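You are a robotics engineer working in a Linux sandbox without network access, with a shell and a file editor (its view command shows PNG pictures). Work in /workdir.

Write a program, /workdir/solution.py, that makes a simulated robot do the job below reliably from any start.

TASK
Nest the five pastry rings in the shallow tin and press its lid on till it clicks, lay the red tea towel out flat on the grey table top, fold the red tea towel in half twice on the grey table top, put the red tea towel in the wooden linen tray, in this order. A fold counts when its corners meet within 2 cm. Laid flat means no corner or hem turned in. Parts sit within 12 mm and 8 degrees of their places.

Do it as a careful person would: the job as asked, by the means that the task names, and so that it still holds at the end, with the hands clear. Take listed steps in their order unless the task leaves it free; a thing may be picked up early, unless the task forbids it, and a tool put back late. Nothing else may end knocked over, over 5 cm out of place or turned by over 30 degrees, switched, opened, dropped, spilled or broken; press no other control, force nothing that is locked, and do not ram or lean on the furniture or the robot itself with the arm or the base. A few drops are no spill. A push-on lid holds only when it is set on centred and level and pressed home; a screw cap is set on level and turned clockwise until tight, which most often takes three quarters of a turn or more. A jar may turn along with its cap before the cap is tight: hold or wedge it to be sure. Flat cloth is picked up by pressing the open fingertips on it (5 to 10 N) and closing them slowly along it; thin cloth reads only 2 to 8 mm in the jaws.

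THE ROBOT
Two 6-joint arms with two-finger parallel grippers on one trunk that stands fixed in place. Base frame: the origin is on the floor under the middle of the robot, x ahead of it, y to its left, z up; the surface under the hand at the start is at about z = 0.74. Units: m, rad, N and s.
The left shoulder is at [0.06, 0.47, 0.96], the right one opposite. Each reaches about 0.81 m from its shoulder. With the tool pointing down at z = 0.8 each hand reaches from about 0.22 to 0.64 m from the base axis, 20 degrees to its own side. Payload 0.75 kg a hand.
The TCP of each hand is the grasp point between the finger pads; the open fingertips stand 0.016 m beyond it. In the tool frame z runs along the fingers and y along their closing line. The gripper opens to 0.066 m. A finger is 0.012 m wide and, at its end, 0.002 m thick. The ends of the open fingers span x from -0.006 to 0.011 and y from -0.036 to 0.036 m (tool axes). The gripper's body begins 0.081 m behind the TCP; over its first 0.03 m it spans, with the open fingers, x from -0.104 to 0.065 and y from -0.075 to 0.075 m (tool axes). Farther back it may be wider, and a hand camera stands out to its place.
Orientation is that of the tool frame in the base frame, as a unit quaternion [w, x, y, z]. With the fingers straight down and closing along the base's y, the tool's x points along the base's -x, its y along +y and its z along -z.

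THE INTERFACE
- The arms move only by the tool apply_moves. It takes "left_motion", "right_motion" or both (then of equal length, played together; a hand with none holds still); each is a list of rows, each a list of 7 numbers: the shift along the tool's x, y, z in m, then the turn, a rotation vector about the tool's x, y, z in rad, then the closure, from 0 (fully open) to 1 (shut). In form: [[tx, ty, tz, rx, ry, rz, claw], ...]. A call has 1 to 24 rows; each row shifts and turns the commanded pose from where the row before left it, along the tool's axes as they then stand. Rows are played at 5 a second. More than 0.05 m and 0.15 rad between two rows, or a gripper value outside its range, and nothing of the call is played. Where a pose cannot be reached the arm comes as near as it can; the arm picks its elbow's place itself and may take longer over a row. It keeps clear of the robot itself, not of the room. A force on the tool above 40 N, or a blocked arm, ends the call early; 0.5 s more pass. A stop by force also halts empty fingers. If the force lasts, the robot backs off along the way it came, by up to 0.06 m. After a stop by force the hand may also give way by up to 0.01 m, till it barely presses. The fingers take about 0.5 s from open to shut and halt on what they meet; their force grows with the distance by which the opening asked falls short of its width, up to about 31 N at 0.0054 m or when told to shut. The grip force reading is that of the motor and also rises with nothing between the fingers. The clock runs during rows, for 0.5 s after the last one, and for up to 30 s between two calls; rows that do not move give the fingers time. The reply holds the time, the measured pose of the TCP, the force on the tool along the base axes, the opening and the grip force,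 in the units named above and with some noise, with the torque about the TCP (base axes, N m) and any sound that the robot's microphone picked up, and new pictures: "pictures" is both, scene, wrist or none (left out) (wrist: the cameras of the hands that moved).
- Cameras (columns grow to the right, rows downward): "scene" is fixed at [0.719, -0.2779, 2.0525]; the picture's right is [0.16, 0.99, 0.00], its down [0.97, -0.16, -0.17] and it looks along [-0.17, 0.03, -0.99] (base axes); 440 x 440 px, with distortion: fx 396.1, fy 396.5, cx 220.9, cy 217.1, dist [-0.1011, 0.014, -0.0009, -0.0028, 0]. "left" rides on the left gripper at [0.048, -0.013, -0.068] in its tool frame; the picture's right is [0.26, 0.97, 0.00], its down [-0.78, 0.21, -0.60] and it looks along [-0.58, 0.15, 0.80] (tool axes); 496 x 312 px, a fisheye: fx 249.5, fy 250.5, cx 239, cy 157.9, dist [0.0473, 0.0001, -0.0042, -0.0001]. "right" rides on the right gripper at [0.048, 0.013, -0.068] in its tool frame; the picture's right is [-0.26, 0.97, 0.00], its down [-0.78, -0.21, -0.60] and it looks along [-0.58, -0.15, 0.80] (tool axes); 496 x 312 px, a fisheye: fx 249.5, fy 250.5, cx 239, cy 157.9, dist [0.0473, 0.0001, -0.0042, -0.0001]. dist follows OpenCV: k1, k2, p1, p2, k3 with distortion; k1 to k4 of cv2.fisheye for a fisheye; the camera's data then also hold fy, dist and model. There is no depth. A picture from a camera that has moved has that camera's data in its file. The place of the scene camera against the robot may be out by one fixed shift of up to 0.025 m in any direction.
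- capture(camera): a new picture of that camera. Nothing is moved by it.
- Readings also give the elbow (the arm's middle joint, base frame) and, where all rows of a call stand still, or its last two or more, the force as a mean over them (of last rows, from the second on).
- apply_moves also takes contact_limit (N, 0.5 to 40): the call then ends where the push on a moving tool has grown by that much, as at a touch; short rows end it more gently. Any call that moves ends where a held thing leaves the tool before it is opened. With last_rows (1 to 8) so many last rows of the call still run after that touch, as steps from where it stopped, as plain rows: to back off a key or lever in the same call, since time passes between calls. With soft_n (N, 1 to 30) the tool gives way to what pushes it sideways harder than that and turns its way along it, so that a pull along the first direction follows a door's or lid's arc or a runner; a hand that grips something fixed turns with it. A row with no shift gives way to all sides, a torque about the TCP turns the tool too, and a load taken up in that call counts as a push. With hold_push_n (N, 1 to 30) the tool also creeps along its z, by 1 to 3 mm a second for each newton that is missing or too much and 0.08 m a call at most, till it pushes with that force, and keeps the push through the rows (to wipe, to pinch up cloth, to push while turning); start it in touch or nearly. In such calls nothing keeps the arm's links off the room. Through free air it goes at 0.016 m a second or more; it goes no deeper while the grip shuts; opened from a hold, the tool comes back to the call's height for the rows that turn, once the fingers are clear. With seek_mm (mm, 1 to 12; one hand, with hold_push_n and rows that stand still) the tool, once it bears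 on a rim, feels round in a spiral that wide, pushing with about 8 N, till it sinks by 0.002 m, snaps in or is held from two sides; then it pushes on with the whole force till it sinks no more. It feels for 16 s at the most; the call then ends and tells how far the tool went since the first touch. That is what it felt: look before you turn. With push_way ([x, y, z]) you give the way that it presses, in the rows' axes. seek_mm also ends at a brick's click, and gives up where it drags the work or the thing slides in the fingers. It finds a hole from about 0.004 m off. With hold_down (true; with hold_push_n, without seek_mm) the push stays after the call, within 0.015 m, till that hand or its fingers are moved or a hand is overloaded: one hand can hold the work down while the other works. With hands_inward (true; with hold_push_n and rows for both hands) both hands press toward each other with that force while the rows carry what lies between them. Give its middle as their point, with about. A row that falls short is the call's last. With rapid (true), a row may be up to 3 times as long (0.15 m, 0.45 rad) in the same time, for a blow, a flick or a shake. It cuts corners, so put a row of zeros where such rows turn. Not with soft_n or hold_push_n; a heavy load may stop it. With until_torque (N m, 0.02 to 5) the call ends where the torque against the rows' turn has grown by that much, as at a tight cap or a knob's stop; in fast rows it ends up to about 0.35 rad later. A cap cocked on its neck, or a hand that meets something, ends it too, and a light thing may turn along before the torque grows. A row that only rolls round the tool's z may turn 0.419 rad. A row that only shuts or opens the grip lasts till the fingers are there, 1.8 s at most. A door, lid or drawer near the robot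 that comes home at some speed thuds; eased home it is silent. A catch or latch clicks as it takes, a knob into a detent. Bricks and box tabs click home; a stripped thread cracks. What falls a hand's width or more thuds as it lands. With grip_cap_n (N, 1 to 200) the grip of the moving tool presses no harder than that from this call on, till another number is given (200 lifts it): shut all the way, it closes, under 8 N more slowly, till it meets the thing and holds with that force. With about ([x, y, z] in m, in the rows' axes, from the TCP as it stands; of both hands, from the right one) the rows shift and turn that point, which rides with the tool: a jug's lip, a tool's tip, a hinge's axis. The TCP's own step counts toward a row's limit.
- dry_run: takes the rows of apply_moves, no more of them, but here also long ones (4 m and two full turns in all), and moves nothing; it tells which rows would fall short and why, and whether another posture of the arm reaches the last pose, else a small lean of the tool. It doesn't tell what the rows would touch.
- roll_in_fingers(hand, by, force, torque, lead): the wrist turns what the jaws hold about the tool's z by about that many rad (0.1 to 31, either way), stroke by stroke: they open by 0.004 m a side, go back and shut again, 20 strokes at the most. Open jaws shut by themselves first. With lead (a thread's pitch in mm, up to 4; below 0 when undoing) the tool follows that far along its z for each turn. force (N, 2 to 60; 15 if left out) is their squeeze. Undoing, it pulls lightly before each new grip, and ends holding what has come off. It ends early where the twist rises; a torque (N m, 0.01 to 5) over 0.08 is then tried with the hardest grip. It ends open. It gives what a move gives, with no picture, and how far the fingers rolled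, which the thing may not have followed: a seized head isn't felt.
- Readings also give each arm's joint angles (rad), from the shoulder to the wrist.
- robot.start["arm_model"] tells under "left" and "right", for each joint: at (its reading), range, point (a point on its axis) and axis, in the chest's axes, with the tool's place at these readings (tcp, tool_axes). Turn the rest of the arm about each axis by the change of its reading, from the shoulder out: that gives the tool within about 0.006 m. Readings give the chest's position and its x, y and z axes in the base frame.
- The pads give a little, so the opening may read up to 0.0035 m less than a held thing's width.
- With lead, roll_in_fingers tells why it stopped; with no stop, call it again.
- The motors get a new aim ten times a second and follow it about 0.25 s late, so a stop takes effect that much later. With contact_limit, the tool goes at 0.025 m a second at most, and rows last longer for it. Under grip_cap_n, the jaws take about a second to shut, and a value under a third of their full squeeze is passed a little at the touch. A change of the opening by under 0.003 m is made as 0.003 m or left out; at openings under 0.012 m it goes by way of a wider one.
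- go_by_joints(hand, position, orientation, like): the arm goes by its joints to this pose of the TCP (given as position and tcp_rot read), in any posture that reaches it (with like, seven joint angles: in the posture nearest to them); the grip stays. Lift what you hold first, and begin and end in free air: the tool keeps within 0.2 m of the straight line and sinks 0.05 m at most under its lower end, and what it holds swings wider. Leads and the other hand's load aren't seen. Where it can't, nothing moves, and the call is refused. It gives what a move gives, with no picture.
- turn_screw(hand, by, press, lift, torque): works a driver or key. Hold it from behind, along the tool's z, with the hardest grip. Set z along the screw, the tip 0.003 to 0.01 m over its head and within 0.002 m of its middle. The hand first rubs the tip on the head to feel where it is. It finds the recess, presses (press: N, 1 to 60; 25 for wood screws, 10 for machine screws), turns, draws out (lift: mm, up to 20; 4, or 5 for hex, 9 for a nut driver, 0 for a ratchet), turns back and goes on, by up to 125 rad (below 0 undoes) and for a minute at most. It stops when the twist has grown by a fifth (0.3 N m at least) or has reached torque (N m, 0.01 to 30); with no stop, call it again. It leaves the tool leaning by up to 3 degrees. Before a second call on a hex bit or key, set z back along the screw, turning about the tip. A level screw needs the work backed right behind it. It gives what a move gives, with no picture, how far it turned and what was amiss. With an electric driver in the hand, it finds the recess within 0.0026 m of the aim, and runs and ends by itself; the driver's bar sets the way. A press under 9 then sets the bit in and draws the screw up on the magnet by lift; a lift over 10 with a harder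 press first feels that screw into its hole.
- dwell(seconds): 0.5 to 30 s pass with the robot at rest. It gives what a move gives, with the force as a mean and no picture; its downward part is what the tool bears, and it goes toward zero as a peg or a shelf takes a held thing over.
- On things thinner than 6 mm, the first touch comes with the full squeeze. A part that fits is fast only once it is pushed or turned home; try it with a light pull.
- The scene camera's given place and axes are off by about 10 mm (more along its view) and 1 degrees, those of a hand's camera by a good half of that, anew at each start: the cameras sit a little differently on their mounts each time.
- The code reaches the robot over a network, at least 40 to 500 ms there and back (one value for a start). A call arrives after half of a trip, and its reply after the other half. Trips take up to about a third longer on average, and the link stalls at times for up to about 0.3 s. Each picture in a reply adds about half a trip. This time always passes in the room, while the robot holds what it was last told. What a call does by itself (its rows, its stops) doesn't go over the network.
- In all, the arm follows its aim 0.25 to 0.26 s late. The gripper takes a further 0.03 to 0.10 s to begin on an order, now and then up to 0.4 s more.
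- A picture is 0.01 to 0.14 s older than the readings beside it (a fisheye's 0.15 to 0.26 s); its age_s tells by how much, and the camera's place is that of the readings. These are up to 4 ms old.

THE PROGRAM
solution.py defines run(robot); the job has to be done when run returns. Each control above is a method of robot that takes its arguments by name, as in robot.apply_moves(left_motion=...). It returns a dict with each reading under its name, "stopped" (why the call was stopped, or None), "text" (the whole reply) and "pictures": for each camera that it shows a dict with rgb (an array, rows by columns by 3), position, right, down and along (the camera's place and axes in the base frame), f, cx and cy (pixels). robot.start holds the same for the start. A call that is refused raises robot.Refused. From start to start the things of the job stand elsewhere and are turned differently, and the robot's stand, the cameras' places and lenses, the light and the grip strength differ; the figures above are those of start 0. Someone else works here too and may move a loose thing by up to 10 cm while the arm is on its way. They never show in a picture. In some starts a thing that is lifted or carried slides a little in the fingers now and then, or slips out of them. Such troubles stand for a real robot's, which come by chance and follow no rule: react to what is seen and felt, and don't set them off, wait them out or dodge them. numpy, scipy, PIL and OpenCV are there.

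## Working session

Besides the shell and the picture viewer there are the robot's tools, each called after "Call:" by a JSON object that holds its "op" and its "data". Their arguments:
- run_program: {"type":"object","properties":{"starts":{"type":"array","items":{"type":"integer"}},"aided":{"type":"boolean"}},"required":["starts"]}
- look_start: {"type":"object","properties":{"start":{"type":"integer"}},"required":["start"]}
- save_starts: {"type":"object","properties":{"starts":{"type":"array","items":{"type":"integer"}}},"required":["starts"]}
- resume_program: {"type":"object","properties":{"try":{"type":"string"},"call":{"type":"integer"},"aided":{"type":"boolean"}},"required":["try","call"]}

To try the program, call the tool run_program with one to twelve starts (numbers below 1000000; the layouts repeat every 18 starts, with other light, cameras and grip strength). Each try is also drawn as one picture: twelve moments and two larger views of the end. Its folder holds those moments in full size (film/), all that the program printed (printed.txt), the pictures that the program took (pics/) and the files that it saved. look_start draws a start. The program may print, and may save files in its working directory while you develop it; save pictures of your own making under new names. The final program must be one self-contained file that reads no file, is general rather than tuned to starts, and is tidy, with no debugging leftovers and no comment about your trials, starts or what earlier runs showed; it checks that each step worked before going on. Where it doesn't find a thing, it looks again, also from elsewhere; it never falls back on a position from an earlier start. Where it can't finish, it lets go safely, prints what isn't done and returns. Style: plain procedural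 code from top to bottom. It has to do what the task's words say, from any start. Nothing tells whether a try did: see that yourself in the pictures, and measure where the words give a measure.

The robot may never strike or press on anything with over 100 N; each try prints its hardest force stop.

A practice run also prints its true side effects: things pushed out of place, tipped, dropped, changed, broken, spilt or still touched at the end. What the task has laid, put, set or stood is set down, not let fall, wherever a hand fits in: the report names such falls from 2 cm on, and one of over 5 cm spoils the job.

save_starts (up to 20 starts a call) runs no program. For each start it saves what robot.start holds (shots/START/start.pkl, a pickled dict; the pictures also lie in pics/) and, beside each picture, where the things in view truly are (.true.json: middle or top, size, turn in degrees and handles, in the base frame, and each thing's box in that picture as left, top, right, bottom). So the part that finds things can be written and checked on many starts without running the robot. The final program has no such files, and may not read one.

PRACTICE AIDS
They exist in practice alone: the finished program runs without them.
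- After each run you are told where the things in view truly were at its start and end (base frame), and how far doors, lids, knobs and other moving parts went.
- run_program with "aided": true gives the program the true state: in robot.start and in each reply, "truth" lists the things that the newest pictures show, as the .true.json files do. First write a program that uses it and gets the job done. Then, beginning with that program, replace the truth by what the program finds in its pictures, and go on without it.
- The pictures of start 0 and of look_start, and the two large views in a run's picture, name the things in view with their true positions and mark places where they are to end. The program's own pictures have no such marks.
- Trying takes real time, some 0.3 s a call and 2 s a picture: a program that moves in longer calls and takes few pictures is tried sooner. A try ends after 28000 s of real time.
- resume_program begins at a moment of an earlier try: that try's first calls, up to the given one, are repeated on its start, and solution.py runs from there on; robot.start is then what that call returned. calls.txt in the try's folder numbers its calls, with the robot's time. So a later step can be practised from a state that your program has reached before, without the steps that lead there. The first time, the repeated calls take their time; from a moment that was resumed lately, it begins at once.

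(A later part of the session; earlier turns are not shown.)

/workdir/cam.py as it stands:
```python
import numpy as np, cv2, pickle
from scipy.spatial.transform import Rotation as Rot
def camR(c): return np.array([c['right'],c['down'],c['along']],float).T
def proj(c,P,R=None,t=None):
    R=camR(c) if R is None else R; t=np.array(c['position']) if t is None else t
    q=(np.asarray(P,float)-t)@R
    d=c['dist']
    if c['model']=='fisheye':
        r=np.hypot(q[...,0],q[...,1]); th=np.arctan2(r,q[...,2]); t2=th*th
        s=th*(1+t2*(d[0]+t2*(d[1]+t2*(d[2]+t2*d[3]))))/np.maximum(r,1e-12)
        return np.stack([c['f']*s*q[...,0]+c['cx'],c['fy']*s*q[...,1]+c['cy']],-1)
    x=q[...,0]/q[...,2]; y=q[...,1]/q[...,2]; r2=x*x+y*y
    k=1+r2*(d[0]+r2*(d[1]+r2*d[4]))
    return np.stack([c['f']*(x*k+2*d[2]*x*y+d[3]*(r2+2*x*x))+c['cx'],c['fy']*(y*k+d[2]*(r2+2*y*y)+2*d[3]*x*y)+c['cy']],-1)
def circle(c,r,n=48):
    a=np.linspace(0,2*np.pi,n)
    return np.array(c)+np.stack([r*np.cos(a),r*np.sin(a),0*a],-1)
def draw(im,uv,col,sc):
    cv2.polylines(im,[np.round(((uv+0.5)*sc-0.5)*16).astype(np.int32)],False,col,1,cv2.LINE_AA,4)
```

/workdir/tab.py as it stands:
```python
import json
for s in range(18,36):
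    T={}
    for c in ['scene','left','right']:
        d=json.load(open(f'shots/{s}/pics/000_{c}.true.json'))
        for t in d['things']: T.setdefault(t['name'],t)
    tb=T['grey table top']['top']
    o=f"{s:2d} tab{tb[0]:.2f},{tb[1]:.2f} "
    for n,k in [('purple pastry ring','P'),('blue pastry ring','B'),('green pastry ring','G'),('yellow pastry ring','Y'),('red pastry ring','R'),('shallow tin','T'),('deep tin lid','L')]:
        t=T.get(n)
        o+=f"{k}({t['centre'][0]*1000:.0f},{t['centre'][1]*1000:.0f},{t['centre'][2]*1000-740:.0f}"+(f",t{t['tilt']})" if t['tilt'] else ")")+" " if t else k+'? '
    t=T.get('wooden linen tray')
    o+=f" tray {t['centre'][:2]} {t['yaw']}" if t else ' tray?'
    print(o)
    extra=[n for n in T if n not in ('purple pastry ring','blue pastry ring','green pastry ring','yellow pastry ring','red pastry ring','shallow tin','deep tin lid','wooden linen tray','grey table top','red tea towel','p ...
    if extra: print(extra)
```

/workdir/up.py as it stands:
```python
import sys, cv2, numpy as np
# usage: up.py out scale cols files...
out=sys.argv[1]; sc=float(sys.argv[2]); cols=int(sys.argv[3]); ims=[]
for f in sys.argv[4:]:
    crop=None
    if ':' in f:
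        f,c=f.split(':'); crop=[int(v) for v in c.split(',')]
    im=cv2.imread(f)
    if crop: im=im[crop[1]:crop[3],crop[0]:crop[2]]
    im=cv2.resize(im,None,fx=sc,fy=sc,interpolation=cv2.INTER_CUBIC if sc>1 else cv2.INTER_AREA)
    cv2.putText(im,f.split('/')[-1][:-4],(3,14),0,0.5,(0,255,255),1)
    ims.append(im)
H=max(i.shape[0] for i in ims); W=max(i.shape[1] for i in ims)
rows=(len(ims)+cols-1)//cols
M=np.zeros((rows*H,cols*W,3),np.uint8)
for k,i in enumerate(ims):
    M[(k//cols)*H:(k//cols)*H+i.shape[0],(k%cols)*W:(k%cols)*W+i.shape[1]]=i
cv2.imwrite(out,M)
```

View /workdir/v/a.png

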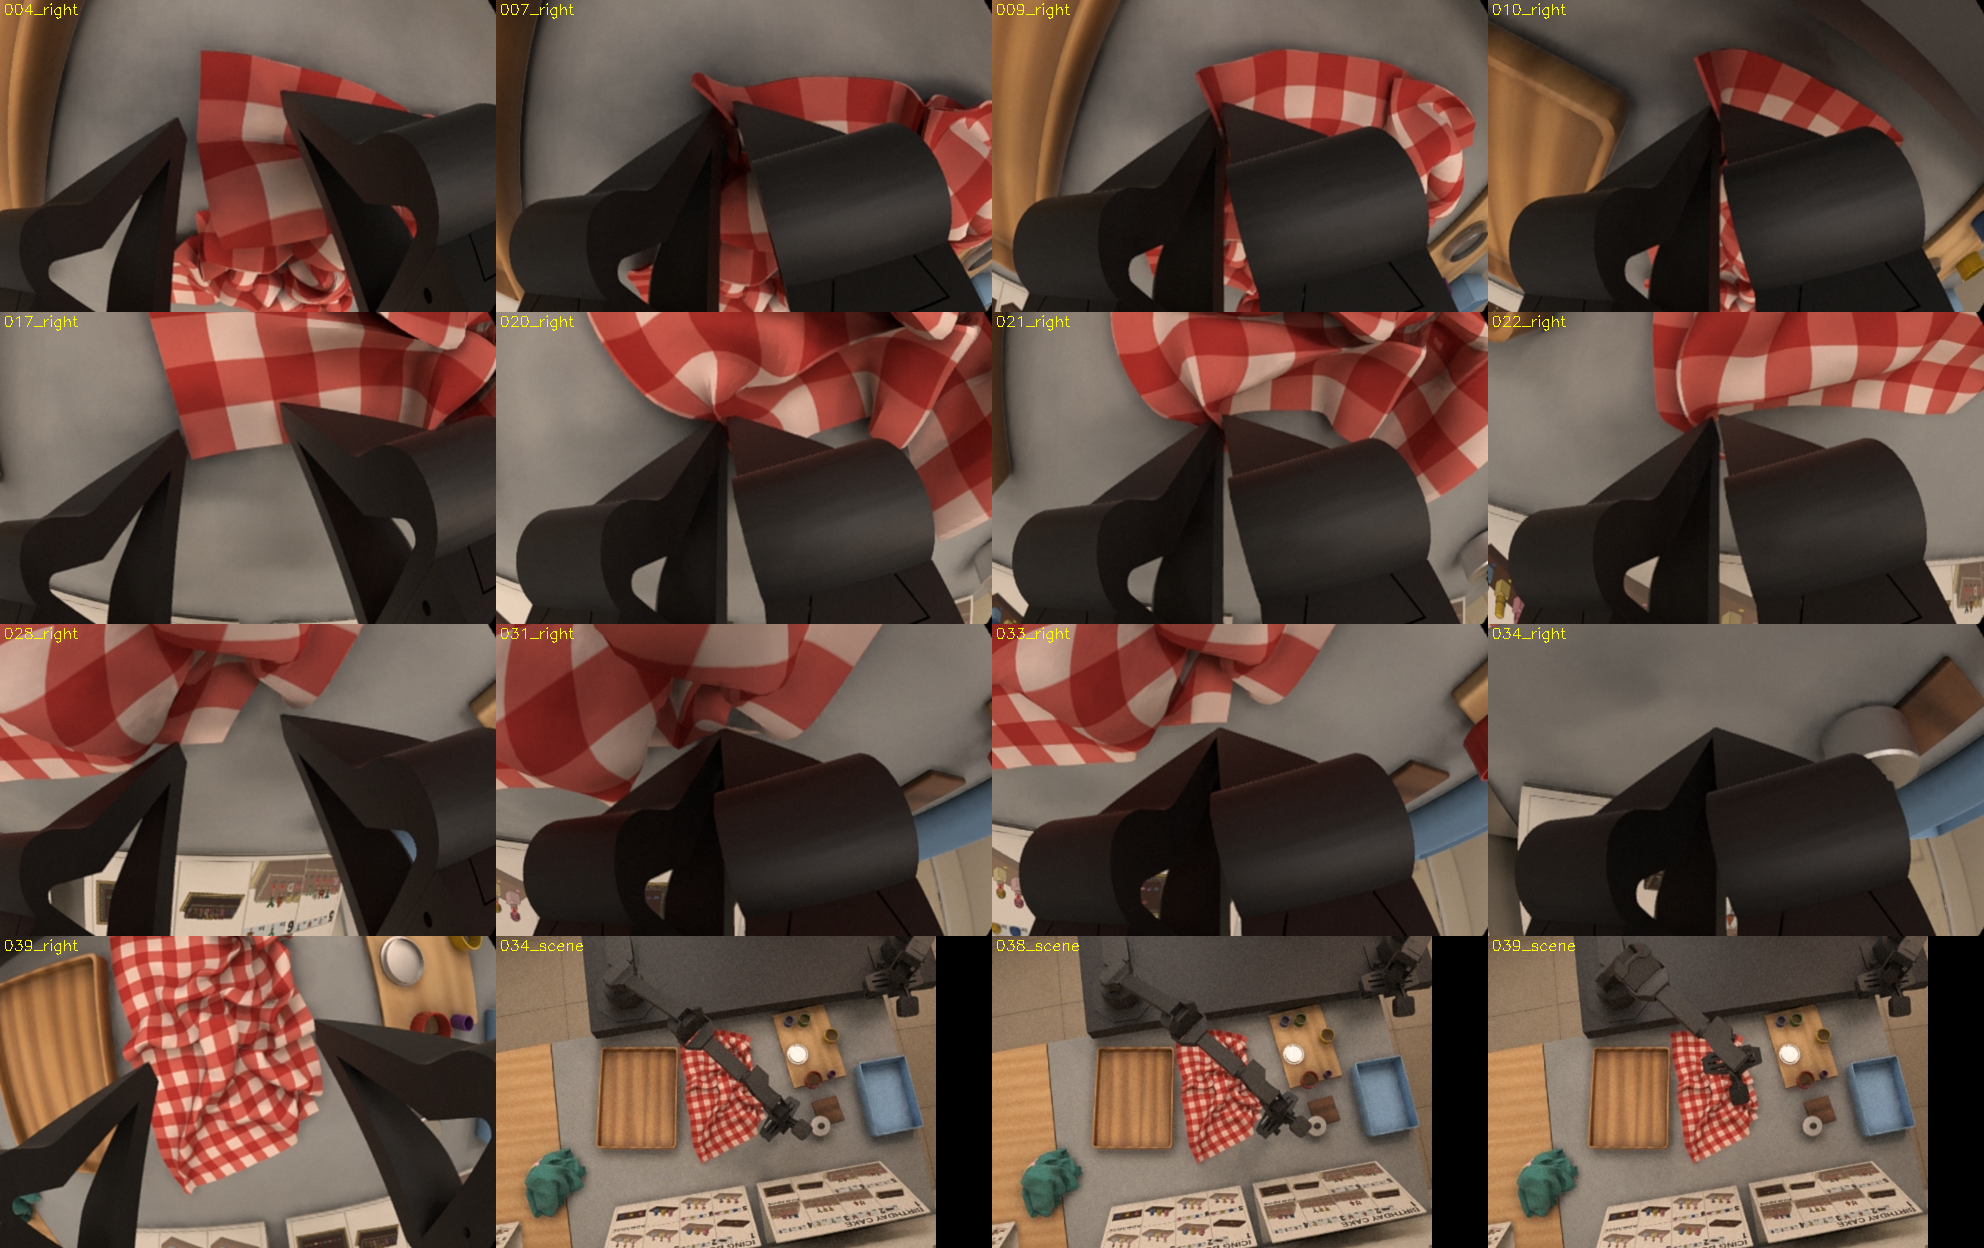

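```bash
cd /workdir
cat > exp/base1.py <<'E'
import time, pickle
import numpy as np
import cv2
from scipy.spatial.transform import Rotation as Rot

np.set_printoptions(precision=4, suppress=True, linewidth=200)
HANDS = ('left', 'right')
SIDE = {'left': 1.0, 'right': -1.0}
DOWN = np.diag([-1.0, 1.0, -1.0])
JAW = 0.066
LOW = np.array([-3.05, -1.81, 0.035, -3.05, -1.83, -3.05])
HIGH = np.array([3.05, 1.2217, 3.10, 3.05, 2.19, 3.05])
S = {}
LOG = []

def rot(v):
    return cv2.Rodrigues(np.asarray(v, float))[0]
def rotvec(R):
    return Rot.from_matrix(R).as_rotvec()
def rz(a):
    c, s = np.cos(a), np.sin(a)
    return np.array([[c, -s, 0], [s, c, 0], [0, 0, 1.0]])
def ry(a):
    c, s = np.cos(a), np.sin(a)
    return np.array([[c, 0, s], [0, 1.0, 0], [-s, 0, c]])
def shoulder(h):
    return np.array([0.06, 0.47 * SIDE[h], 0.96])
def fk(h, q, jac=False):
    s = -SIDE[h]
    p0 = shoulder(h)
    R0 = rz(s * q[0])
    R1 = R0 @ ry(q[1])
    p1 = p0 + R1 @ [0.05955, 0, 0.3]
    R2 = R1 @ ry(q[2])
    p2 = p1 + 0.3 * R2[:, 2]
    R3 = R2 @ rz(s * q[3])
    R4 = R3 @ ry(q[4])
    p = p2 + 0.1998 * R4[:, 2]
    R = R4 @ rz(s * q[5])
    if not jac:
        return p, R
    axes = np.array([[0, 0, s], R0[:, 1], R0[:, 1], s * R2[:, 2], R3[:, 1], s * R4[:, 2]])
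    J = np.vstack([np.cross(axes, p - np.array([p0, p0, p1, p2, p2, p2])).T, axes.T])
    return p, R, J
def ik(h, p, R):
    s = -SIDE[h]
    w = p - 0.1998 * R[:, 2] - shoulder(h)
    a = np.arctan2(w[1], w[0])
    r, d = np.hypot(w[0], w[1]), np.linalg.norm(w)
    L1, off = np.hypot(0.05955, 0.3), np.arctan2(0.05955, 0.3)
    c = (d * d - L1 * L1 - 0.09) / (0.6 * L1)
    if abs(c) > 1:
        return None
    e = np.arccos(c)
    q1 = np.arctan2(r, w[2]) - np.arctan2(0.3 * np.sin(e), L1 + 0.3 * c) - off
    M = (rz(a) @ ry(q1 + e + off)).T @ R
    q = np.array([s * a, q1, e + off, s * np.arctan2(M[1, 2], M[0, 2]), np.arccos(np.clip(M[2, 2], -1, 1)), s * np.arctan2(M[2, 1], -M[2, 0])])
    return q if np.all(q > LOW) and np.all(q < HIGH) else None
def pose(h, r=None):
    r = r or S['r']
    w, x, y, z = r[h + '_tcp_rot']
    return np.array(r[h + '_position'], float), Rot.from_quat([x, y, z, w]).as_matrix()
def joints(h, r=None):
    return np.array((r or S['r'])[h + '_joint angles'])[[0, 1, 3, 4, 5, 6]]
def note(r, tag=''):
    S['r'] = {**S.get('r', {}), **r}
    LOG.append((tag, dict(S['r'], pictures=r.get('pictures', {})), {h: (S['cmd'][h][0].copy(), S['cmd'][h][1].copy()) for h in S.get('cmd', {})}))
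    return r
def init(robot):
    S['robot'] = robot
    note(robot.start, 'start')
    S['cmd'] = {h: pose(h) for h in HANDS}
    S['claw'] = {h: 1 - S['r'][h + '_finger_gap'] / JAW for h in HANDS}
def go2(T, tag='', pictures=None, step=0.045, turn=0.14, hold=0, verbose=False, **kw):
    n = 1
    for h, (p, R, c) in T.items():
        p0, R0 = S['cmd'][h]
        n = max(n, int(np.ceil(max(np.linalg.norm(p - p0) / step, np.linalg.norm(rotvec(R0.T @ R)) / turn))))
    rows = {}
    for h, (p, R, c) in T.items():
        p0, R0 = S['cmd'][h]
        p = np.asarray(p, float)
        rv = rotvec(R0.T @ R)
        if c is not None:
            S['claw'][h] = c
        c = float(np.clip(S['claw'][h], 0, 1))
        rows[h] = [[float(v) for v in [*((R0 @ rot(rv * i / n)).T @ (p - p0) / n), *(rv / n), c]] for i in range(n)] + [[0, 0, 0, 0, 0, 0, c]] * hold
        S['cmd'][h] = (p, R)
    for i in range(0, n + hold, 24):
        k = dict(kw)
        if pictures and i + 24 >= n + hold:
            k['pictures'] = pictures
        r = note(S['robot'].apply_moves(**{h + '_motion': rows[h][i:i + 24] for h in T}, **k), tag)
        if r['stopped'] or verbose:
            for h, (p, R, c) in T.items():
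                pm, Rm = pose(h)
                print(tag, h, r['clock'], 'cmd', np.round(p, 3), 'err', np.round((pm - p) * 1000, 1), 'F', r[h + '_contact_force'], 'gap', r[h + '_finger_gap'], r[h + '_grip_force'], r['stopped'] or '')
        if r['stopped']:
            break
    return r
def go(h, p, R, claw=None, **kw):
    return go2({h: (np.asarray(p, float), R, claw)}, **kw)
def save():
    pickle.dump(LOG, open('log.pkl', 'wb'))
def ori(yaw=0, tilt=0, roll=0):
    return rz(np.radians(yaw)) @ ry(-np.radians(tilt)) @ rot([np.radians(roll), 0, 0]) @ DOWN
E
cat > exp/e3.py <<'E'
def run(robot):
    init(robot)
    rng = np.random.default_rng(1)
    park = {h: (np.array([0.3, 0.42 * SIDE[h], 1.08]), ori(0, 0), 0) for h in HANDS}
    go2(park, tag='park', hold=1, pictures='both')
    for h in HANDS:
        n = 0
        while n < 26:
            p = np.array([rng.uniform(0.28, 0.58), rng.uniform(-0.05, 0.3) if h == 'left' else rng.uniform(-0.45, 0.0), rng.uniform(0.87, 1.05)])
            tgt = np.array([0.5, -0.02, 0.75]) if h == 'left' else np.array([0.5, -0.1, 0.75])
            R = ori(rng.uniform(-70, 30) * SIDE[h], rng.uniform(-30, 30), rng.uniform(-20, 20))
            q = ik(h, p, R)
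            if q is None or q[1] > 1.15 or q[4] > 2.1 or q[4] < 0.5:
                continue
            look = R @ [-0.58, 0, 0.8]
            d = tgt - p
            if look @ d / np.linalg.norm(d) < 0.85:
                continue
            n += 1
            go(h, p, R, tag='cal', hold=1, pictures='wrist')
        y = 0.0 if h == 'left' else -0.03
        go(h, [0.45, y, 0.95], ori(-30 * SIDE[h], 0), tag='f', hold=1)
        for c in (0, 0.3, 0.6, 1.0, 0.6, 0):
            go(h, [0.45, y, 0.95], ori(-30 * SIDE[h], 0), claw=c, tag='fing', hold=4, pictures='wrist')
        go2({h: park[h]}, tag='park')
    save()
E
cat exp/base1.py exp/e3.py > solution.py; python3 - <<'E'
import sys; sys.path.insert(0,'exp')
from base1 import *
L=pickle.load(open('runs/005_start0/log.pkl','rb'))
for tag,r,c in L[::6]:
    if 'left_position' not in r: continue
    for h in HANDS:
        p,R=pose(h,r); q=joints(h,r); P,Rr=fk(h,q)
        print(h,(P-p)*1000,rotvec(Rr@R.T)*1000,(ik(h,p,R)-q)*1000)
E
```

```text
left [ 0.0363  0.3117 -0.0317] [0.5034 1.3862 0.4466] [ 0.7949  0.2465 -0.5347 -1.0144 -0.8156  0.0728]
right [-0.1875  0.0687  0.0569] [0.1748 0.3467 0.9962] [-0.2712  0.2366 -0.1224 -0.3423 -0.2648  0.7317]
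left [ 0.3605  0.2336 -0.023 ] [1.1364 1.2305 0.3615] [ 1.272  -1.4498  1.4963  0.0114 -1.7278  0.8978]
right [ 0.2234 -0.3142  0.0153] [ 0.505   0.2205 -1.0905] [ 1.5494  0.1357 -0.1513 -0.8464  0.1471  1.128 ]
left [-0.1896  0.2446 -0.3711] [ 1.1232  1.2236 -1.6385] [ 0.157  -0.1606 -1.0672  0.009  -0.4457  1.7919]
right [-0.0846 -0.1897  0.1562] [-0.1016 -0.5068  0.5529] [ 0.1432  1.0245 -1.4373  0.3618  0.8231  0.5061]
left [-0.3242 -0.1903 -0.0434] [-1.0265  1.8301 -1.5328] [ 0.1176 -0.0835 -0.0658 -1.991  -0.5239  1.752 ]
right [-0.0647 -0.4395  0.1484] [-2.0504  1.3365  0.4347] [ 0.1486 -1.0026  2.5288  1.6197 -3.4069  0.1792]
left [-0.0442  0.2321 -0.6424] [1.6447 2.5692 0.4596] [ 0.7532 -1.4546 -0.5746 -0.5126 -0.9807  0.3123]
right [ 0.1558 -0.2603  0.057 ] [-0.4064  0.8783 -0.0842] [ 0.66   -0.1373  0.7998 -0.8179 -1.5983  1.1084]
```

Call:
{"op": "run_program", "data": {"starts": [0,2,7,12], "aided": true}}

```text
start 0: the program ran to its end; ended at 147 s after 69 calls; force stops 0; side effects: none; picture: runs/006_start0/film.png
truly, at the start (base frame, m): shallow tin middle [0.339, 0.064, 0.759], turned 12.0 degrees; purple pastry ring middle [0.43, 0.159, 0.767], turned 83.0 degrees; blue pastry ring middle [0.223, 0.054, 0.767], turned -85.0 degrees; green pastry ring middle [0.226, 0.109, 0.767], turned 100.0 degrees; yellow pastry ring middle [0.298, 0.187, 0.767], turned 65.0 degrees; red pastry ring middle [0.439, 0.094, 0.767], turned 114.0 degrees; deep tin lid middle [0.594, 0.084, 0.772], turned 84.0 degrees; red tea towel middle [0.387, -0.171, 0.757], its own corners [[0.265, -0.097, 0.77], [0.3, -0.291, 0.741], [0.528, -0.259, 0.755], [0.511, -0.104, 0.741]], 25% lying open; grey table top top [0.548, -0.173, 0.74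], turned -90.0 degrees; linen tray top [0.399, -0.49, 0.746], turned -100.0 degrees; pastry board middle [0.311, 0.111, 0.746], turned -85.0 degrees; wooden linen tray middle [0.399, -0.49, 0.757], turned -100.0 degrees; wooden coaster middle [0.548, 0.128, 0.744], turned -83.0 degrees
truly, at the end (base frame, m): shallow tin middle [0.339, 0.064, 0.759], turned 12.0 degrees; purple pastry ring middle [0.43, 0.159, 0.767], turned 83.0 degrees; blue pastry ring middle [0.223, 0.054, 0.767], turned -85.0 degrees; green pastry ring middle [0.226, 0.109, 0.767], turned 100.0 degrees; yellow pastry ring middle [0.298, 0.187, 0.767], turned 65.0 degrees; red pastry ring middle [0.439, 0.094, 0.767], turned 114.0 degrees; deep tin lid middle [0.594, 0.084, 0.772], turned 84.0 degrees; red tea towel middle [0.387, -0.171, 0.757], its own corners [[0.265, -0.097, 0.77], [0.3, -0.291, 0.741], [0.528, -0.259, 0.755], [0.511, -0.104, 0.741]], 25% lying open; grey table top top [0.548, -0.173, 0.74], turned -90.0 degrees; linen tray top [0.399, -0.49, 0.746], turned -100.0 degrees; wooden linen tray middle [0.399, -0.49, 0.757], turned -100.0 degrees

start 2: the program ran to its end; ended at 144 s after 69 calls; force stops 0; side effects: none; picture: runs/006_start2/film.png
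truly, at the start (base frame, m): shallow tin middle [0.259, 0.143, 0.759], turned 101.0 degrees; purple pastry ring middle [0.431, 0.161, 0.767], turned -24.0 degrees; blue pastry ring middle [0.413, 0.212, 0.767], turned 146.0 degrees; green pastry ring middle [0.266, 0.226, 0.767], turned 68.0 degrees; yellow pastry ring middle [0.345, 0.186, 0.767], turned -91.0 degrees; red pastry ring middle [0.366, 0.052, 0.767], turned 147.0 degrees; deep tin lid middle [0.546, 0.066, 0.773], turned -76.0 degrees; red tea towel middle [0.387, -0.171, 0.757], its own corners [[0.265, -0.097, 0.77], [0.3, -0.291, 0.741], [0.528, -0.259, 0.755], [0.511, -0.104, 0.741]], 25% lying open; grey table top top [0.548, -0.173, 0.74], turned -90.0 degrees; linen tray top [0.385, -0.451, 0.746], turned -92.0 degrees; wooden linen tray middle [0.385, -0.451, 0.757], turned -92.0 degrees; pastry board middle [0.339, 0.131, 0.746], turned -91.0 degrees; wooden coaster middle [0.554, 0.122, 0.744], turned -100.0 degrees
truly, at the end (base frame, m): shallow tin middle [0.259, 0.143, 0.759], turned 101.0 degrees; purple pastry ring middle [0.431, 0.161, 0.767], turned -24.0 degrees; blue pastry ring middle [0.413, 0.212, 0.767], turned 146.0 degrees; green pastry ring middle [0.266, 0.226, 0.767], turned 68.0 degrees; yellow pastry ring middle [0.345, 0.186, 0.767], turned -91.0 degrees; red pastry ring middle [0.366, 0.052, 0.767], turned 147.0 degrees; deep tin lid middle [0.546, 0.066, 0.773], turned -76.0 degrees; red tea towel middle [0.387, -0.171, 0.757], its own corners [[0.265, -0.097, 0.77], [0.3, -0.291, 0.741], [0.528, -0.259, 0.755], [0.511, -0.104, 0.741]], 25% lying open; grey table top top [0.548, -0.173, 0.74], turned -90.0 degrees; linen tray top [0.385, -0.451, 0.746],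 turned -92.0 degrees; wooden linen tray middle [0.385, -0.451, 0.757], turned -92.0 degrees

start 7: the program ran to its end; ended at 170 s after 69 calls; force stops 0; side effects: none; picture: runs/006_start7/film.png
truly, at the start (base frame, m): shallow tin middle [0.401, 0.094, 0.759], turned -3.0 degrees; purple pastry ring middle [0.465, 0.269, 0.767], turned 14.0 degrees; blue pastry ring middle [0.29, 0.167, 0.767], turned -96.0 degrees; green pastry ring middle [0.25, 0.262, 0.767], turned -18.0 degrees; yellow pastry ring middle [0.323, 0.269, 0.767], turned -131.0 degrees; red pastry ring middle [0.487, 0.156, 0.767], turned 73.0 degrees; deep tin lid middle [0.595, 0.187, 0.775], turned 37.0 degrees; red tea towel middle [0.437, -0.121, 0.757], its own corners [[0.315, -0.047, 0.77], [0.35, -0.241, 0.741], [0.578, -0.209, 0.755], [0.561, -0.054, 0.741]], 25% lying open; grey table top top [0.598, -0.123, 0.74], turned -90.0 degrees; linen tray top [0.422, -0.475, 0.746], turned -81.0 degrees; pastry board middle [0.378, 0.187, 0.746], turned -90.0 degrees; wooden coaster middle [0.614, 0.172, 0.744], turned -68.0 degrees; wooden linen tray middle [0.422, -0.475, 0.757], turned -81.0 degrees; blue washing tub middle [0.632, 0.391, 0.772], turned -90.0 degrees
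truly, at the end (base frame, m): shallow tin middle [0.401, 0.094, 0.759], turned -3.0 degrees; purple pastry ring middle [0.465, 0.269, 0.767], turned 14.0 degrees; blue pastry ring middle [0.29, 0.167, 0.767], turned -96.0 degrees; green pastry ring middle [0.25, 0.262, 0.767], turned -18.0 degrees; yellow pastry ring middle [0.323, 0.269, 0.767], turned -131.0 degrees; red pastry ring middle [0.487, 0.156, 0.767], turned 73.0 degrees; deep tin lid middle [0.595, 0.187, 0.775], turned 37.0 degrees; red tea towel middle [0.437, -0.121, 0.757], its own corners [[0.315, -0.047, 0.77], [0.35, -0.241, 0.741], [0.578, -0.209, 0.755], [0.561, -0.054, 0.741]], 25% lying open; grey table top top [0.598, -0.123, 0.74], turned -90.0 degrees; linen tray top [0.422, -0.475, 0.746], turned -81.0 degrees; wooden linen tray middle [0.422, -0.475, 0.757], turned -81.0 degrees

start 12: the program ran to its end; ended at 138 s after 69 calls; force stops 0; side effects: none; picture: runs/006_start12/film.png
truly, at the start (base frame, m): shallow tin middle [0.381, 0.109, 0.759], turned 143.0 degrees; purple pastry ring middle [0.295, 0.259, 0.767], turned -95.0 degrees; blue pastry ring middle [0.294, 0.105, 0.767], turned 61.0 degrees; green pastry ring middle [0.239, 0.279, 0.763], turned -2.0 degrees; yellow pastry ring middle [0.378, 0.242, 0.767], turned 103.0 degrees; red pastry ring middle [0.262, 0.198, 0.767], turned 162.0 degrees; deep tin lid middle [0.567, 0.167, 0.775], turned -17.0 degrees; red tea towel middle [0.437, -0.121, 0.757], its own corners [[0.315, -0.047, 0.77], [0.35, -0.241, 0.741], [0.578, -0.209, 0.755], [0.561, -0.054, 0.741]], 25% lying open; grey table top top [0.598, -0.123, 0.74], turned -90.0 degrees; linen tray top [0.424, -0.471, 0.746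], turned -84.0 degrees; pastry board middle [0.357, 0.174, 0.746], turned -94.0 degrees; wooden coaster middle [0.59, 0.167, 0.744], turned -114.0 degrees
truly, at the end (base frame, m): shallow tin middle [0.381, 0.109, 0.759], turned 143.0 degrees; purple pastry ring middle [0.295, 0.259, 0.767], turned -95.0 degrees; blue pastry ring middle [0.294, 0.105, 0.767], turned 61.0 degrees; green pastry ring middle [0.239, 0.279, 0.763], turned -2.0 degrees; yellow pastry ring middle [0.378, 0.242, 0.767], turned 103.0 degrees; red pastry ring middle [0.262, 0.198, 0.767], turned 162.0 degrees; deep tin lid middle [0.567, 0.167, 0.775], turned -17.0 degrees; red tea towel middle [0.437, -0.121, 0.757], its own corners [[0.315, -0.047, 0.77], [0.35, -0.241, 0.741], [0.578, -0.209, 0.755], [0.561, -0.054, 0.741]], 25% lying open; grey table top top [0.598, -0.123, 0.74], turned -90.0 degrees; linen tray top [0.424, -0.471, 0.746], turned -84.0 degrees; wooden linen tray middle [0.424, -0.471, 0.757], turned -84.0 degrees
```

```bash
cd /workdir; ls runs
```

```text
003_start4
004_start0
005_start0
006_start0
006_start12
006_start2
006_start7
```

```bash
cd /workdir; d=runs/006_start2; python3 up.py v/a.png 0.8 5 $(ls $d/pics/*left.png | sed -n '3,12p;29,33p') $(ls $d/pics/*right.png | sed -n '3,12p')
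```

```text
(no output)
```

View /workdir/v/a.png

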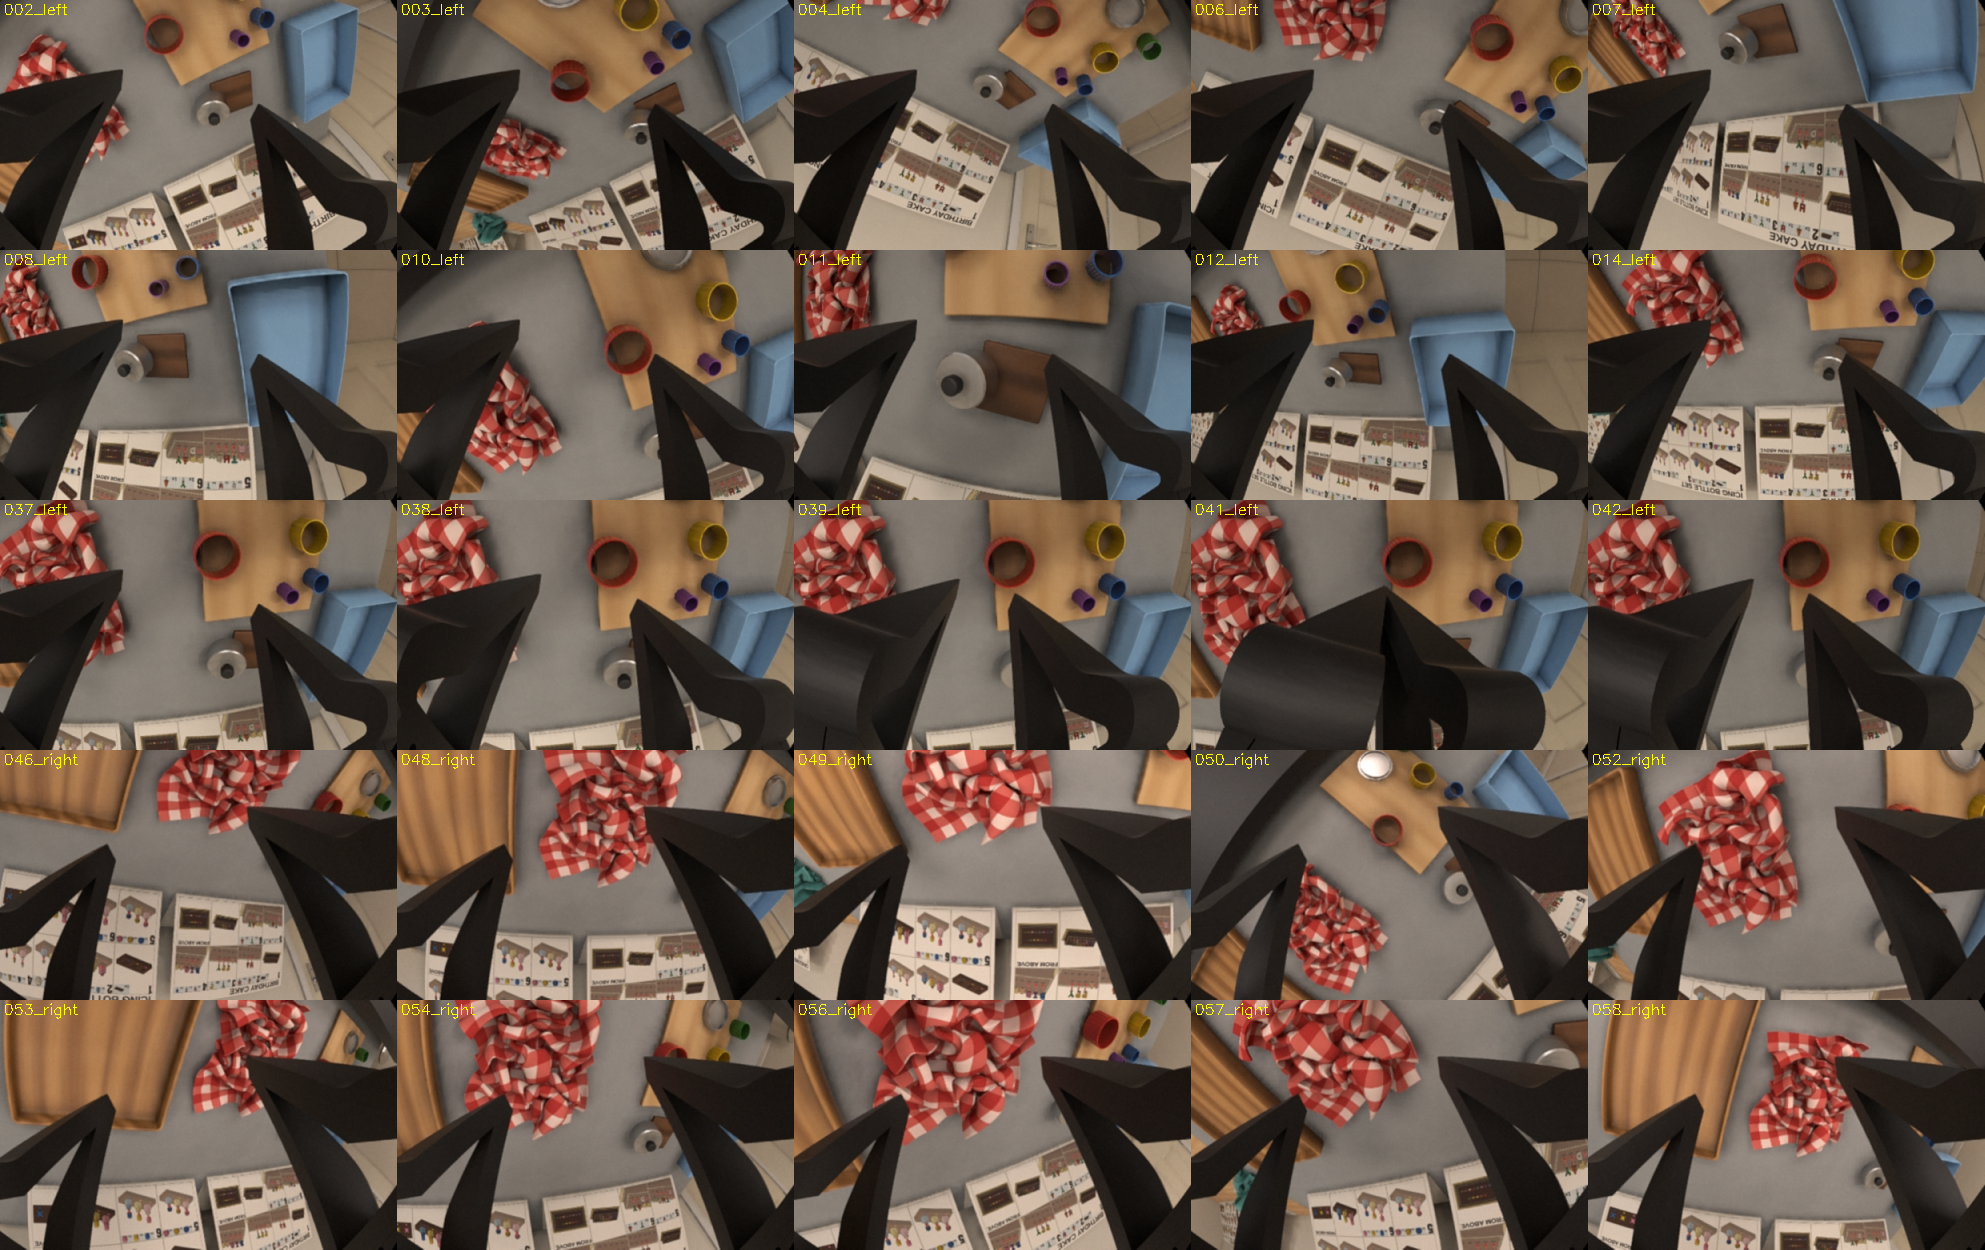

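```bash
cd /workdir; cat > ba.py <<'E'
import sys; sys.path.insert(0,'exp')
from base1 import *
from cam import camR, proj
import scipy.sparse as sp
from scipy.sparse.csgraph import connected_components
def rays(c,uv):
    d=c['dist']; x=(uv[...,0]-c['cx'])/c['f']; y=(uv[...,1]-c['cy'])/c['fy']
    r=np.maximum(np.hypot(x,y),1e-9); th=r.copy()
    for _ in range(6):
        t2=th*th; th=r/(1+t2*(d[0]+t2*(d[1]+t2*(d[2]+t2*d[3]))))
    return np.stack([np.sin(th)*x/r,np.sin(th)*y/r,np.cos(th)],-1)
def load(run):
    L=pickle.load(open(run+'/log.pkl','rb')); V=[]
    for k,(tag,r,cmd) in enumerate(L):
        for h in HANDS:
            c=r['pictures'].get(h)
            if c and tag in('cal','park','start'): V.append(dict(h=h,c=c,r=r,k=k,tag=tag,cmd=cmd.get(h),q=joints(h,r),prev=joints(h,L[max(k-1,0)][1])))
    return L,V
def feats(V):
    sift=cv2.SIFT_create(contrastThreshold=0.02,enable_precise_upscale=True)
    for h in HANDS:
        mx=np.percentile([v['c']['rgb'].max(2) for v in V if v['h']==h],90,axis=0)
        m=cv2.dilate((mx<70).astype(np.uint8),np.ones((11,11),np.uint8))
        for v in V:
            if v['h']!=h: continue
            g=v['c']['rgb'][:,:,1]
            kp,de=sift.detectAndCompute(g,1-m)
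            v['uv']=np.array([k.pt for k in kp]); v['b']=rays(v['c'],v['uv']); v['de']=np.sqrt(de/de.sum(1,keepdims=True)); v['sz']=np.array([k.size for k in kp])
def match(V):
    off=np.cumsum([0]+[len(v['uv']) for v in V]); E=[]
    for i,a in enumerate(V):
        for j,b in enumerate(V[:i]):
            D=np.sqrt(np.maximum(2-2*a['de']@b['de'].T,0)); o=np.argsort(D,1)[:,:2]; n=np.arange(len(D))
            ok=(D[n,o[:,0]]<0.75*D[n,o[:,1]])&(D.argmin(0)[o[:,0]]==n)
            ia,ib=n[ok],o[ok,0]
            da=a['b'][ia]@camR(a['c']).T; db=b['b'][ib]@camR(b['c']).T; t=b['c']['position']-a['c']['position']
            nn=np.cross(da,t); nn/=np.linalg.norm(nn,axis=1)[:,None]
            ok=np.abs((nn*db).sum(1))<0.2
            ia,ib=ia[ok],ib[ok]
            if len(ia)<12: continue
            pa=a['b'][ia]; pb=b['b'][ib]
            Em,inl=cv2.findEssentialMat(pa[:,:2]/pa[:,2:],pb[:,:2]/pb[:,2:],np.eye(3),cv2.RANSAC,0.999,1.2/250)
            if inl is None or inl.sum()<12: continue
            k=inl.ravel()>0
            E.append(np.c_[off[i]+ia[k],off[j]+ib[k]])
    E=np.concatenate(E)
    n,lab=connected_components(sp.coo_matrix((np.ones(len(E)),(E[:,0],E[:,1])),shape=(off[-1],)*2),directed=False)
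    vi=np.repeat(np.arange(len(V)),np.diff(off))
    cnt=np.bincount(lab); dup=np.bincount(lab*len(V)+vi,minlength=n*len(V))[lab*len(V)+vi]>1
    keep=(cnt[lab]>=3)&~dup
    cnt=np.bincount(lab[keep],minlength=n); keep&=cnt[lab]>=3
    return vi[keep],np.unique(lab[keep],return_inverse=True)[1],np.concatenate([v['b'] for v in V])[keep],np.concatenate([v['sz'] for v in V])[keep]
def skew(v):
    z=0*v[...,0]
    return np.stack([np.stack([z,-v[...,2],v[...,1]],-1),np.stack([v[...,2],z,-v[...,0]],-1),np.stack([-v[...,1],v[...,0],z],-1)],-2)
def tri(T,R,vi,pi,b,w):
    d=np.einsum('nij,nj->ni',R[vi],b); M=(np.eye(3)-d[:,:,None]*d[:,None])*w[:,None,None]
    A=np.zeros((pi.max()+1,3,3)); B=np.zeros((pi.max()+1,3)); np.add.at(A,pi,M); np.add.at(B,pi,np.einsum('nij,nj->ni',M,T[vi]))
    return np.linalg.solve(A+1e-9*np.eye(3),B[...,None])[...,0]
def reduce(T,R,X,vi,pi,b,sig,scale):
    u=X[pi]-T[vi]; L=np.linalg.norm(u,axis=1); u/=L[:,None]
    d=np.einsum('nij,nj->ni',R[vi],b); e=u-d
    en=np.linalg.norm(e,axis=1)*250
    w=1/(1+(en/scale)**2)*(250/sig)**2
    if scale<2: w=w*(en<4*scale)
    Jp=(np.eye(3)-u[:,:,None]*u[:,None])/L[:,None,None]
    Jc=np.concatenate([-Jp,skew(d)],2)
    n,m=len(T),len(X)
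    Hpp=np.zeros((m,3,3)); np.add.at(Hpp,pi,np.einsum('n,nij,nik->njk',w,Jp,Jp)); Hpp+=np.eye(3)*10
    gp=np.zeros((m,3)); np.add.at(gp,pi,np.einsum('n,nij,ni->nj',w,Jp,e))
    Hcc=np.zeros((n,6,6)); np.add.at(Hcc,vi,np.einsum('n,nij,nik->njk',w,Jc,Jc))
    gc=np.zeros((n,6)); np.add.at(gc,vi,np.einsum('n,nij,ni->nj',w,Jc,e))
    W=np.zeros((n,6,m,3)); W[vi,:,pi]=np.einsum('n,nij,nik->njk',w,Jc,Jp); W=W.reshape(n*6,m,3)
    Hi=np.linalg.inv(Hpp); WH=np.einsum('amj,mjk->amk',W,Hi).reshape(n*6,-1); W=W.reshape(n*6,-1)
    from scipy.linalg import block_diag
    H=block_diag(*Hcc)-WH@W.T; g=gc.ravel()-WH@gp.ravel()
    back=lambda dc:-np.einsum('mjk,mk->mj',Hi,gp+(W.T@dc).reshape(m,3))
    return H,g,back,en
def solve(V,obs,posefn,sig0,x=None,X=None,scales=(20,20,10,10,5,5,3,2,1.5,1,1,0.7,0.7,0.7),slack=(0.003,0.01)):
    vi,pi,b,sz=obs; n=len(V); npar=len(sig0)
    sig=np.r_[sig0,np.tile([slack[0]]*3+[slack[1]]*3,n)]
    x=np.zeros(len(sig)) if x is None else x.copy()
    def poses(x):
        T,R=posefn(x[:npar]); dl=x[npar:].reshape(n,6)
        return T+dl[:,:3],Rot.from_rotvec(dl[:,3:]).as_matrix()@R
    T,R=poses(x)
    if X is None: X=tri(T,R,vi,pi,b,np.ones(len(b)))
    for sc in scales:
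        T0,R0=posefn(x[:npar]); G=np.zeros((n*6,npar))
        for k in range(npar):
            y=x[:npar].copy(); y[k]+=1e-5; T1,R1=posefn(y)
            G[:,k]=np.c_[T1-T0,Rot.from_matrix(R1@R0.transpose(0,2,1)).as_rotvec()].ravel()/1e-5
        G=np.c_[G,np.eye(n*6)]
        H,g,back,en=reduce(T,R,X,vi,pi,b,0.3+0.03*sz+sc*0.3,sc)
        A=G.T@H@G+np.diag(1/sig**2)
        dx=-np.linalg.solve(A,G.T@g+x/sig**2)
        x+=dx; X=X+back(G@dx); T,R=poses(x)
    return x,X,T,R,en,np.sqrt(np.diag(np.linalg.inv(A))),H
if __name__=='__main__':
  for s in (0,2,7,12):
    L,V=load(f'runs/006_start{s}'); feats(V); obs=match(V)
    print(s,len(V),len(obs[0]),obs[1].max()+1,np.bincount(obs[0],minlength=len(V)))
    for v in V: v.pop('de')
    pickle.dump((V,obs),open(f'v/obs{s}.pkl','wb'))
E
time python3 ba.py
cat > t3.py <<'E'
from ba import *
for s in (0,2,7,12):
    V,obs=pickle.load(open(f'v/obs{s}.pkl','rb'))
    mount={}
    for h in HANDS:
        vs=[v for v in V if v['h']==h]
        mount[h]=(np.mean([pose(h,v['r'])[1].T@(v['c']['position']-pose(h,v['r'])[0]) for v in vs],0),Rot.from_matrix([pose(h,v['r'])[1].T@camR(v['c']) for v in vs]).mean().as_matrix())
    if s==0: print(mount)
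    for v in V:
        h=v['h']; R=camR(v['c'])@mount[h][1].T; u,_,vt=np.linalg.svd(R); R=u@vt; p=v['c']['position']-R@mount[h][0]
        q=v['q'].copy()
        for _ in range(2):
            P,Rr,J=fk(h,q,True); q+=np.linalg.solve(J,np.r_[p-P,rotvec(R@Rr.T)])
        v['q2']=q
    def posefn(x):
        T=[];Rs=[]
        for v in V:
            y=x[:12] if v['h']=='left' else x[12:]
            p,R=fk(v['h'],v['q2']+y[:6]); m=mount[v['h']]
            T.append(p+R@(m[0]+y[6:9])); Rs.append(R@rot(y[9:12])@m[1])
        return np.array(T),np.array(Rs)
    sig=np.tile([0.03]*6+[0.005]*3+[0.01]*3,2)
    x,X,T,R,en,sd,H=solve(V,obs,posefn,sig)
    print(s,'med px',np.median(en).round(2),'inl',(en<1.5).mean().round(2))
    print((x[:24].reshape(2,12)*1000).round(1)); print((sd[:24].reshape(2,12)*1000).round(1))
    dl=x[24:].reshape(-1,6); good=np.bincount(obs[0][en<1.5],minlength=len(V))>25
    print('slack rms',(dl[good].std(0)*1000).round(1),good.sum())
    pickle.dump((V,obs,mount,x,X,T,R,en,H),open(f'v/sol{s}.pkl','wb'))
E
time python3 t3.py
```

```text
0 56 14620 1995 [321 352  22 266 307 259 289 377 270 184 131  20 259 405 142 372 197 208 210 142 244 210 141 131 290 403 184 139 159 114 429 389 307 166 252 235 354 381 313 260 392 280 227 469 280 204 361 326 291
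 403 302 223 293 236 264 235]
2 56 14755 2003 [293 288  34 281 290 239 271 382 255 183 145  32 254 384 107 398 205 217 185 117 240 213 129 135 304 431 178 147 166  72 466 385 310 187 232 295 367 413 317 267 384 284 240 459 290 191 409 355 338
 424 284 207 267 247 334 228]
7 56 14556 2002 [159 373  56 310 254 252 341 452 205 165 215  28 220 398 113 402 212 202 171 139 226 188 104  93 256 443 190 151  94 126 436 400 350 187 247 255 371 380 371 246 399 345 216 461 187 240 322 330 258
 424 324 190 283 203 356 237]
12 56 14980 2066 [314 425  77 246 245 281 357 500 208 131 226  15 219 416 129 435 197 217 157 138 254 192  96 116 252 499 207 146  78 161 409 387 402 188 246 212 366 347 375 261 396 356 260 425 185 225 373 294 260
 464 310 179 295 217 340 274]
{'left': (array([ 0.0479, -0.013 , -0.0682]), array([[ 0.2572, -0.7755, -0.5766],
       [ 0.9664,  0.2065,  0.1534],
       [ 0.0001, -0.5966,  0.8025]])), 'right': (array([ 0.0472,  0.0132, -0.0673]), array([[-0.2548, -0.7762, -0.5767],
       [ 0.967 , -0.2045, -0.1519],
       [-0.    , -0.5964,  0.8027]]))}
0 med px 0.32 inl 0.85
[[  6.5   3.5  -2.9 -14.8 -24.2  18.1  -1.8  -1.1   0.8  -3.8  -3.5  -1.7]
 [ -1.2   4.2  -7.   -4.3  -8.2 -26.4  -3.3  -0.2  -3.9 -19.4   5.8  -3.1]]
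[[ 3.2  5.5  7.4  3.7  6.2 10.2  1.4  1.3  1.9  3.5  3.7  9.5]
 [ 3.5  5.3  6.8  3.3  5.5 10.1  1.3  1.2  1.7  2.9  3.1  9.5]]
slack rms [0.6 0.6 0.6 2.4 2.5 3.7] 54
2 med px 0.31 inl 0.86
[[-30.9 -14.4   5.5  69.4 -22.7  30.7   0.    2.8   0.7   0.9 -10.8  -4. ]
 [-20.1  -7.   -6.9  63.5 -25.8  -8.9  -9.8   2.5  -1.5  -1.8   6.6  -2. ]]
[[ 3.2  5.5  7.4  3.7  6.1 10.1  1.4  1.3  1.9  3.4  3.7  9.5]
 [ 3.5  5.3  6.8  3.3  5.4 10.1  1.3  1.1  1.8  2.9  3.1  9.5]]
slack rms [1.3 0.8 1.5 4.8 3.1 3.2] 54
7 med px 0.34 inl 0.84
[[-25.6  -1.1 -11.4  18.4  41.3  35.2   2.8   9.3  -4.6  -5.1  -4.4  -5.8]
 [ 12.   -7.7  -3.3  -9.6 -38.2 -12.    0.9  -7.8  -9.8   1.4 -13.1   0.2]]
[[ 3.2  5.5  7.4  3.8  6.4 10.1  1.4  1.3  1.9  3.5  3.7  9.5]
 [ 3.5  5.2  6.8  3.4  5.5 10.1  1.3  1.2  1.8  2.9  3.1  9.5]]
slack rms [0.9 0.6 0.6 2.4 2.5 2.4] 55
12 med px 0.33 inl 0.85
[[ -3.9  14.8 -13.  -12.2  29.9  16.1   1.    7.5  11.6  -2.1   1.9  -3.2]
 [ 12.9   7.8  -5.8 -20.8 -23.9 -80.7  -3.5  -4.3  -3.7   7.4 -12.1  -8.3]]
[[ 3.2  5.5  7.3  3.7  6.3 10.2  1.4  1.3  1.8  3.5  3.7  9.5]
 [ 3.5  5.2  6.8  3.3  5.5 10.1  1.3  1.2  1.8  2.9  3.1  9.5]]
slack rms [0.5 0.6 0.7 3.  2.1 2. ] 55
real	1m39.284s
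user	3m6.055s
sys	0m1.812s

real	0m10.495s
user	0m17.280s
sys	0m0.443s
```

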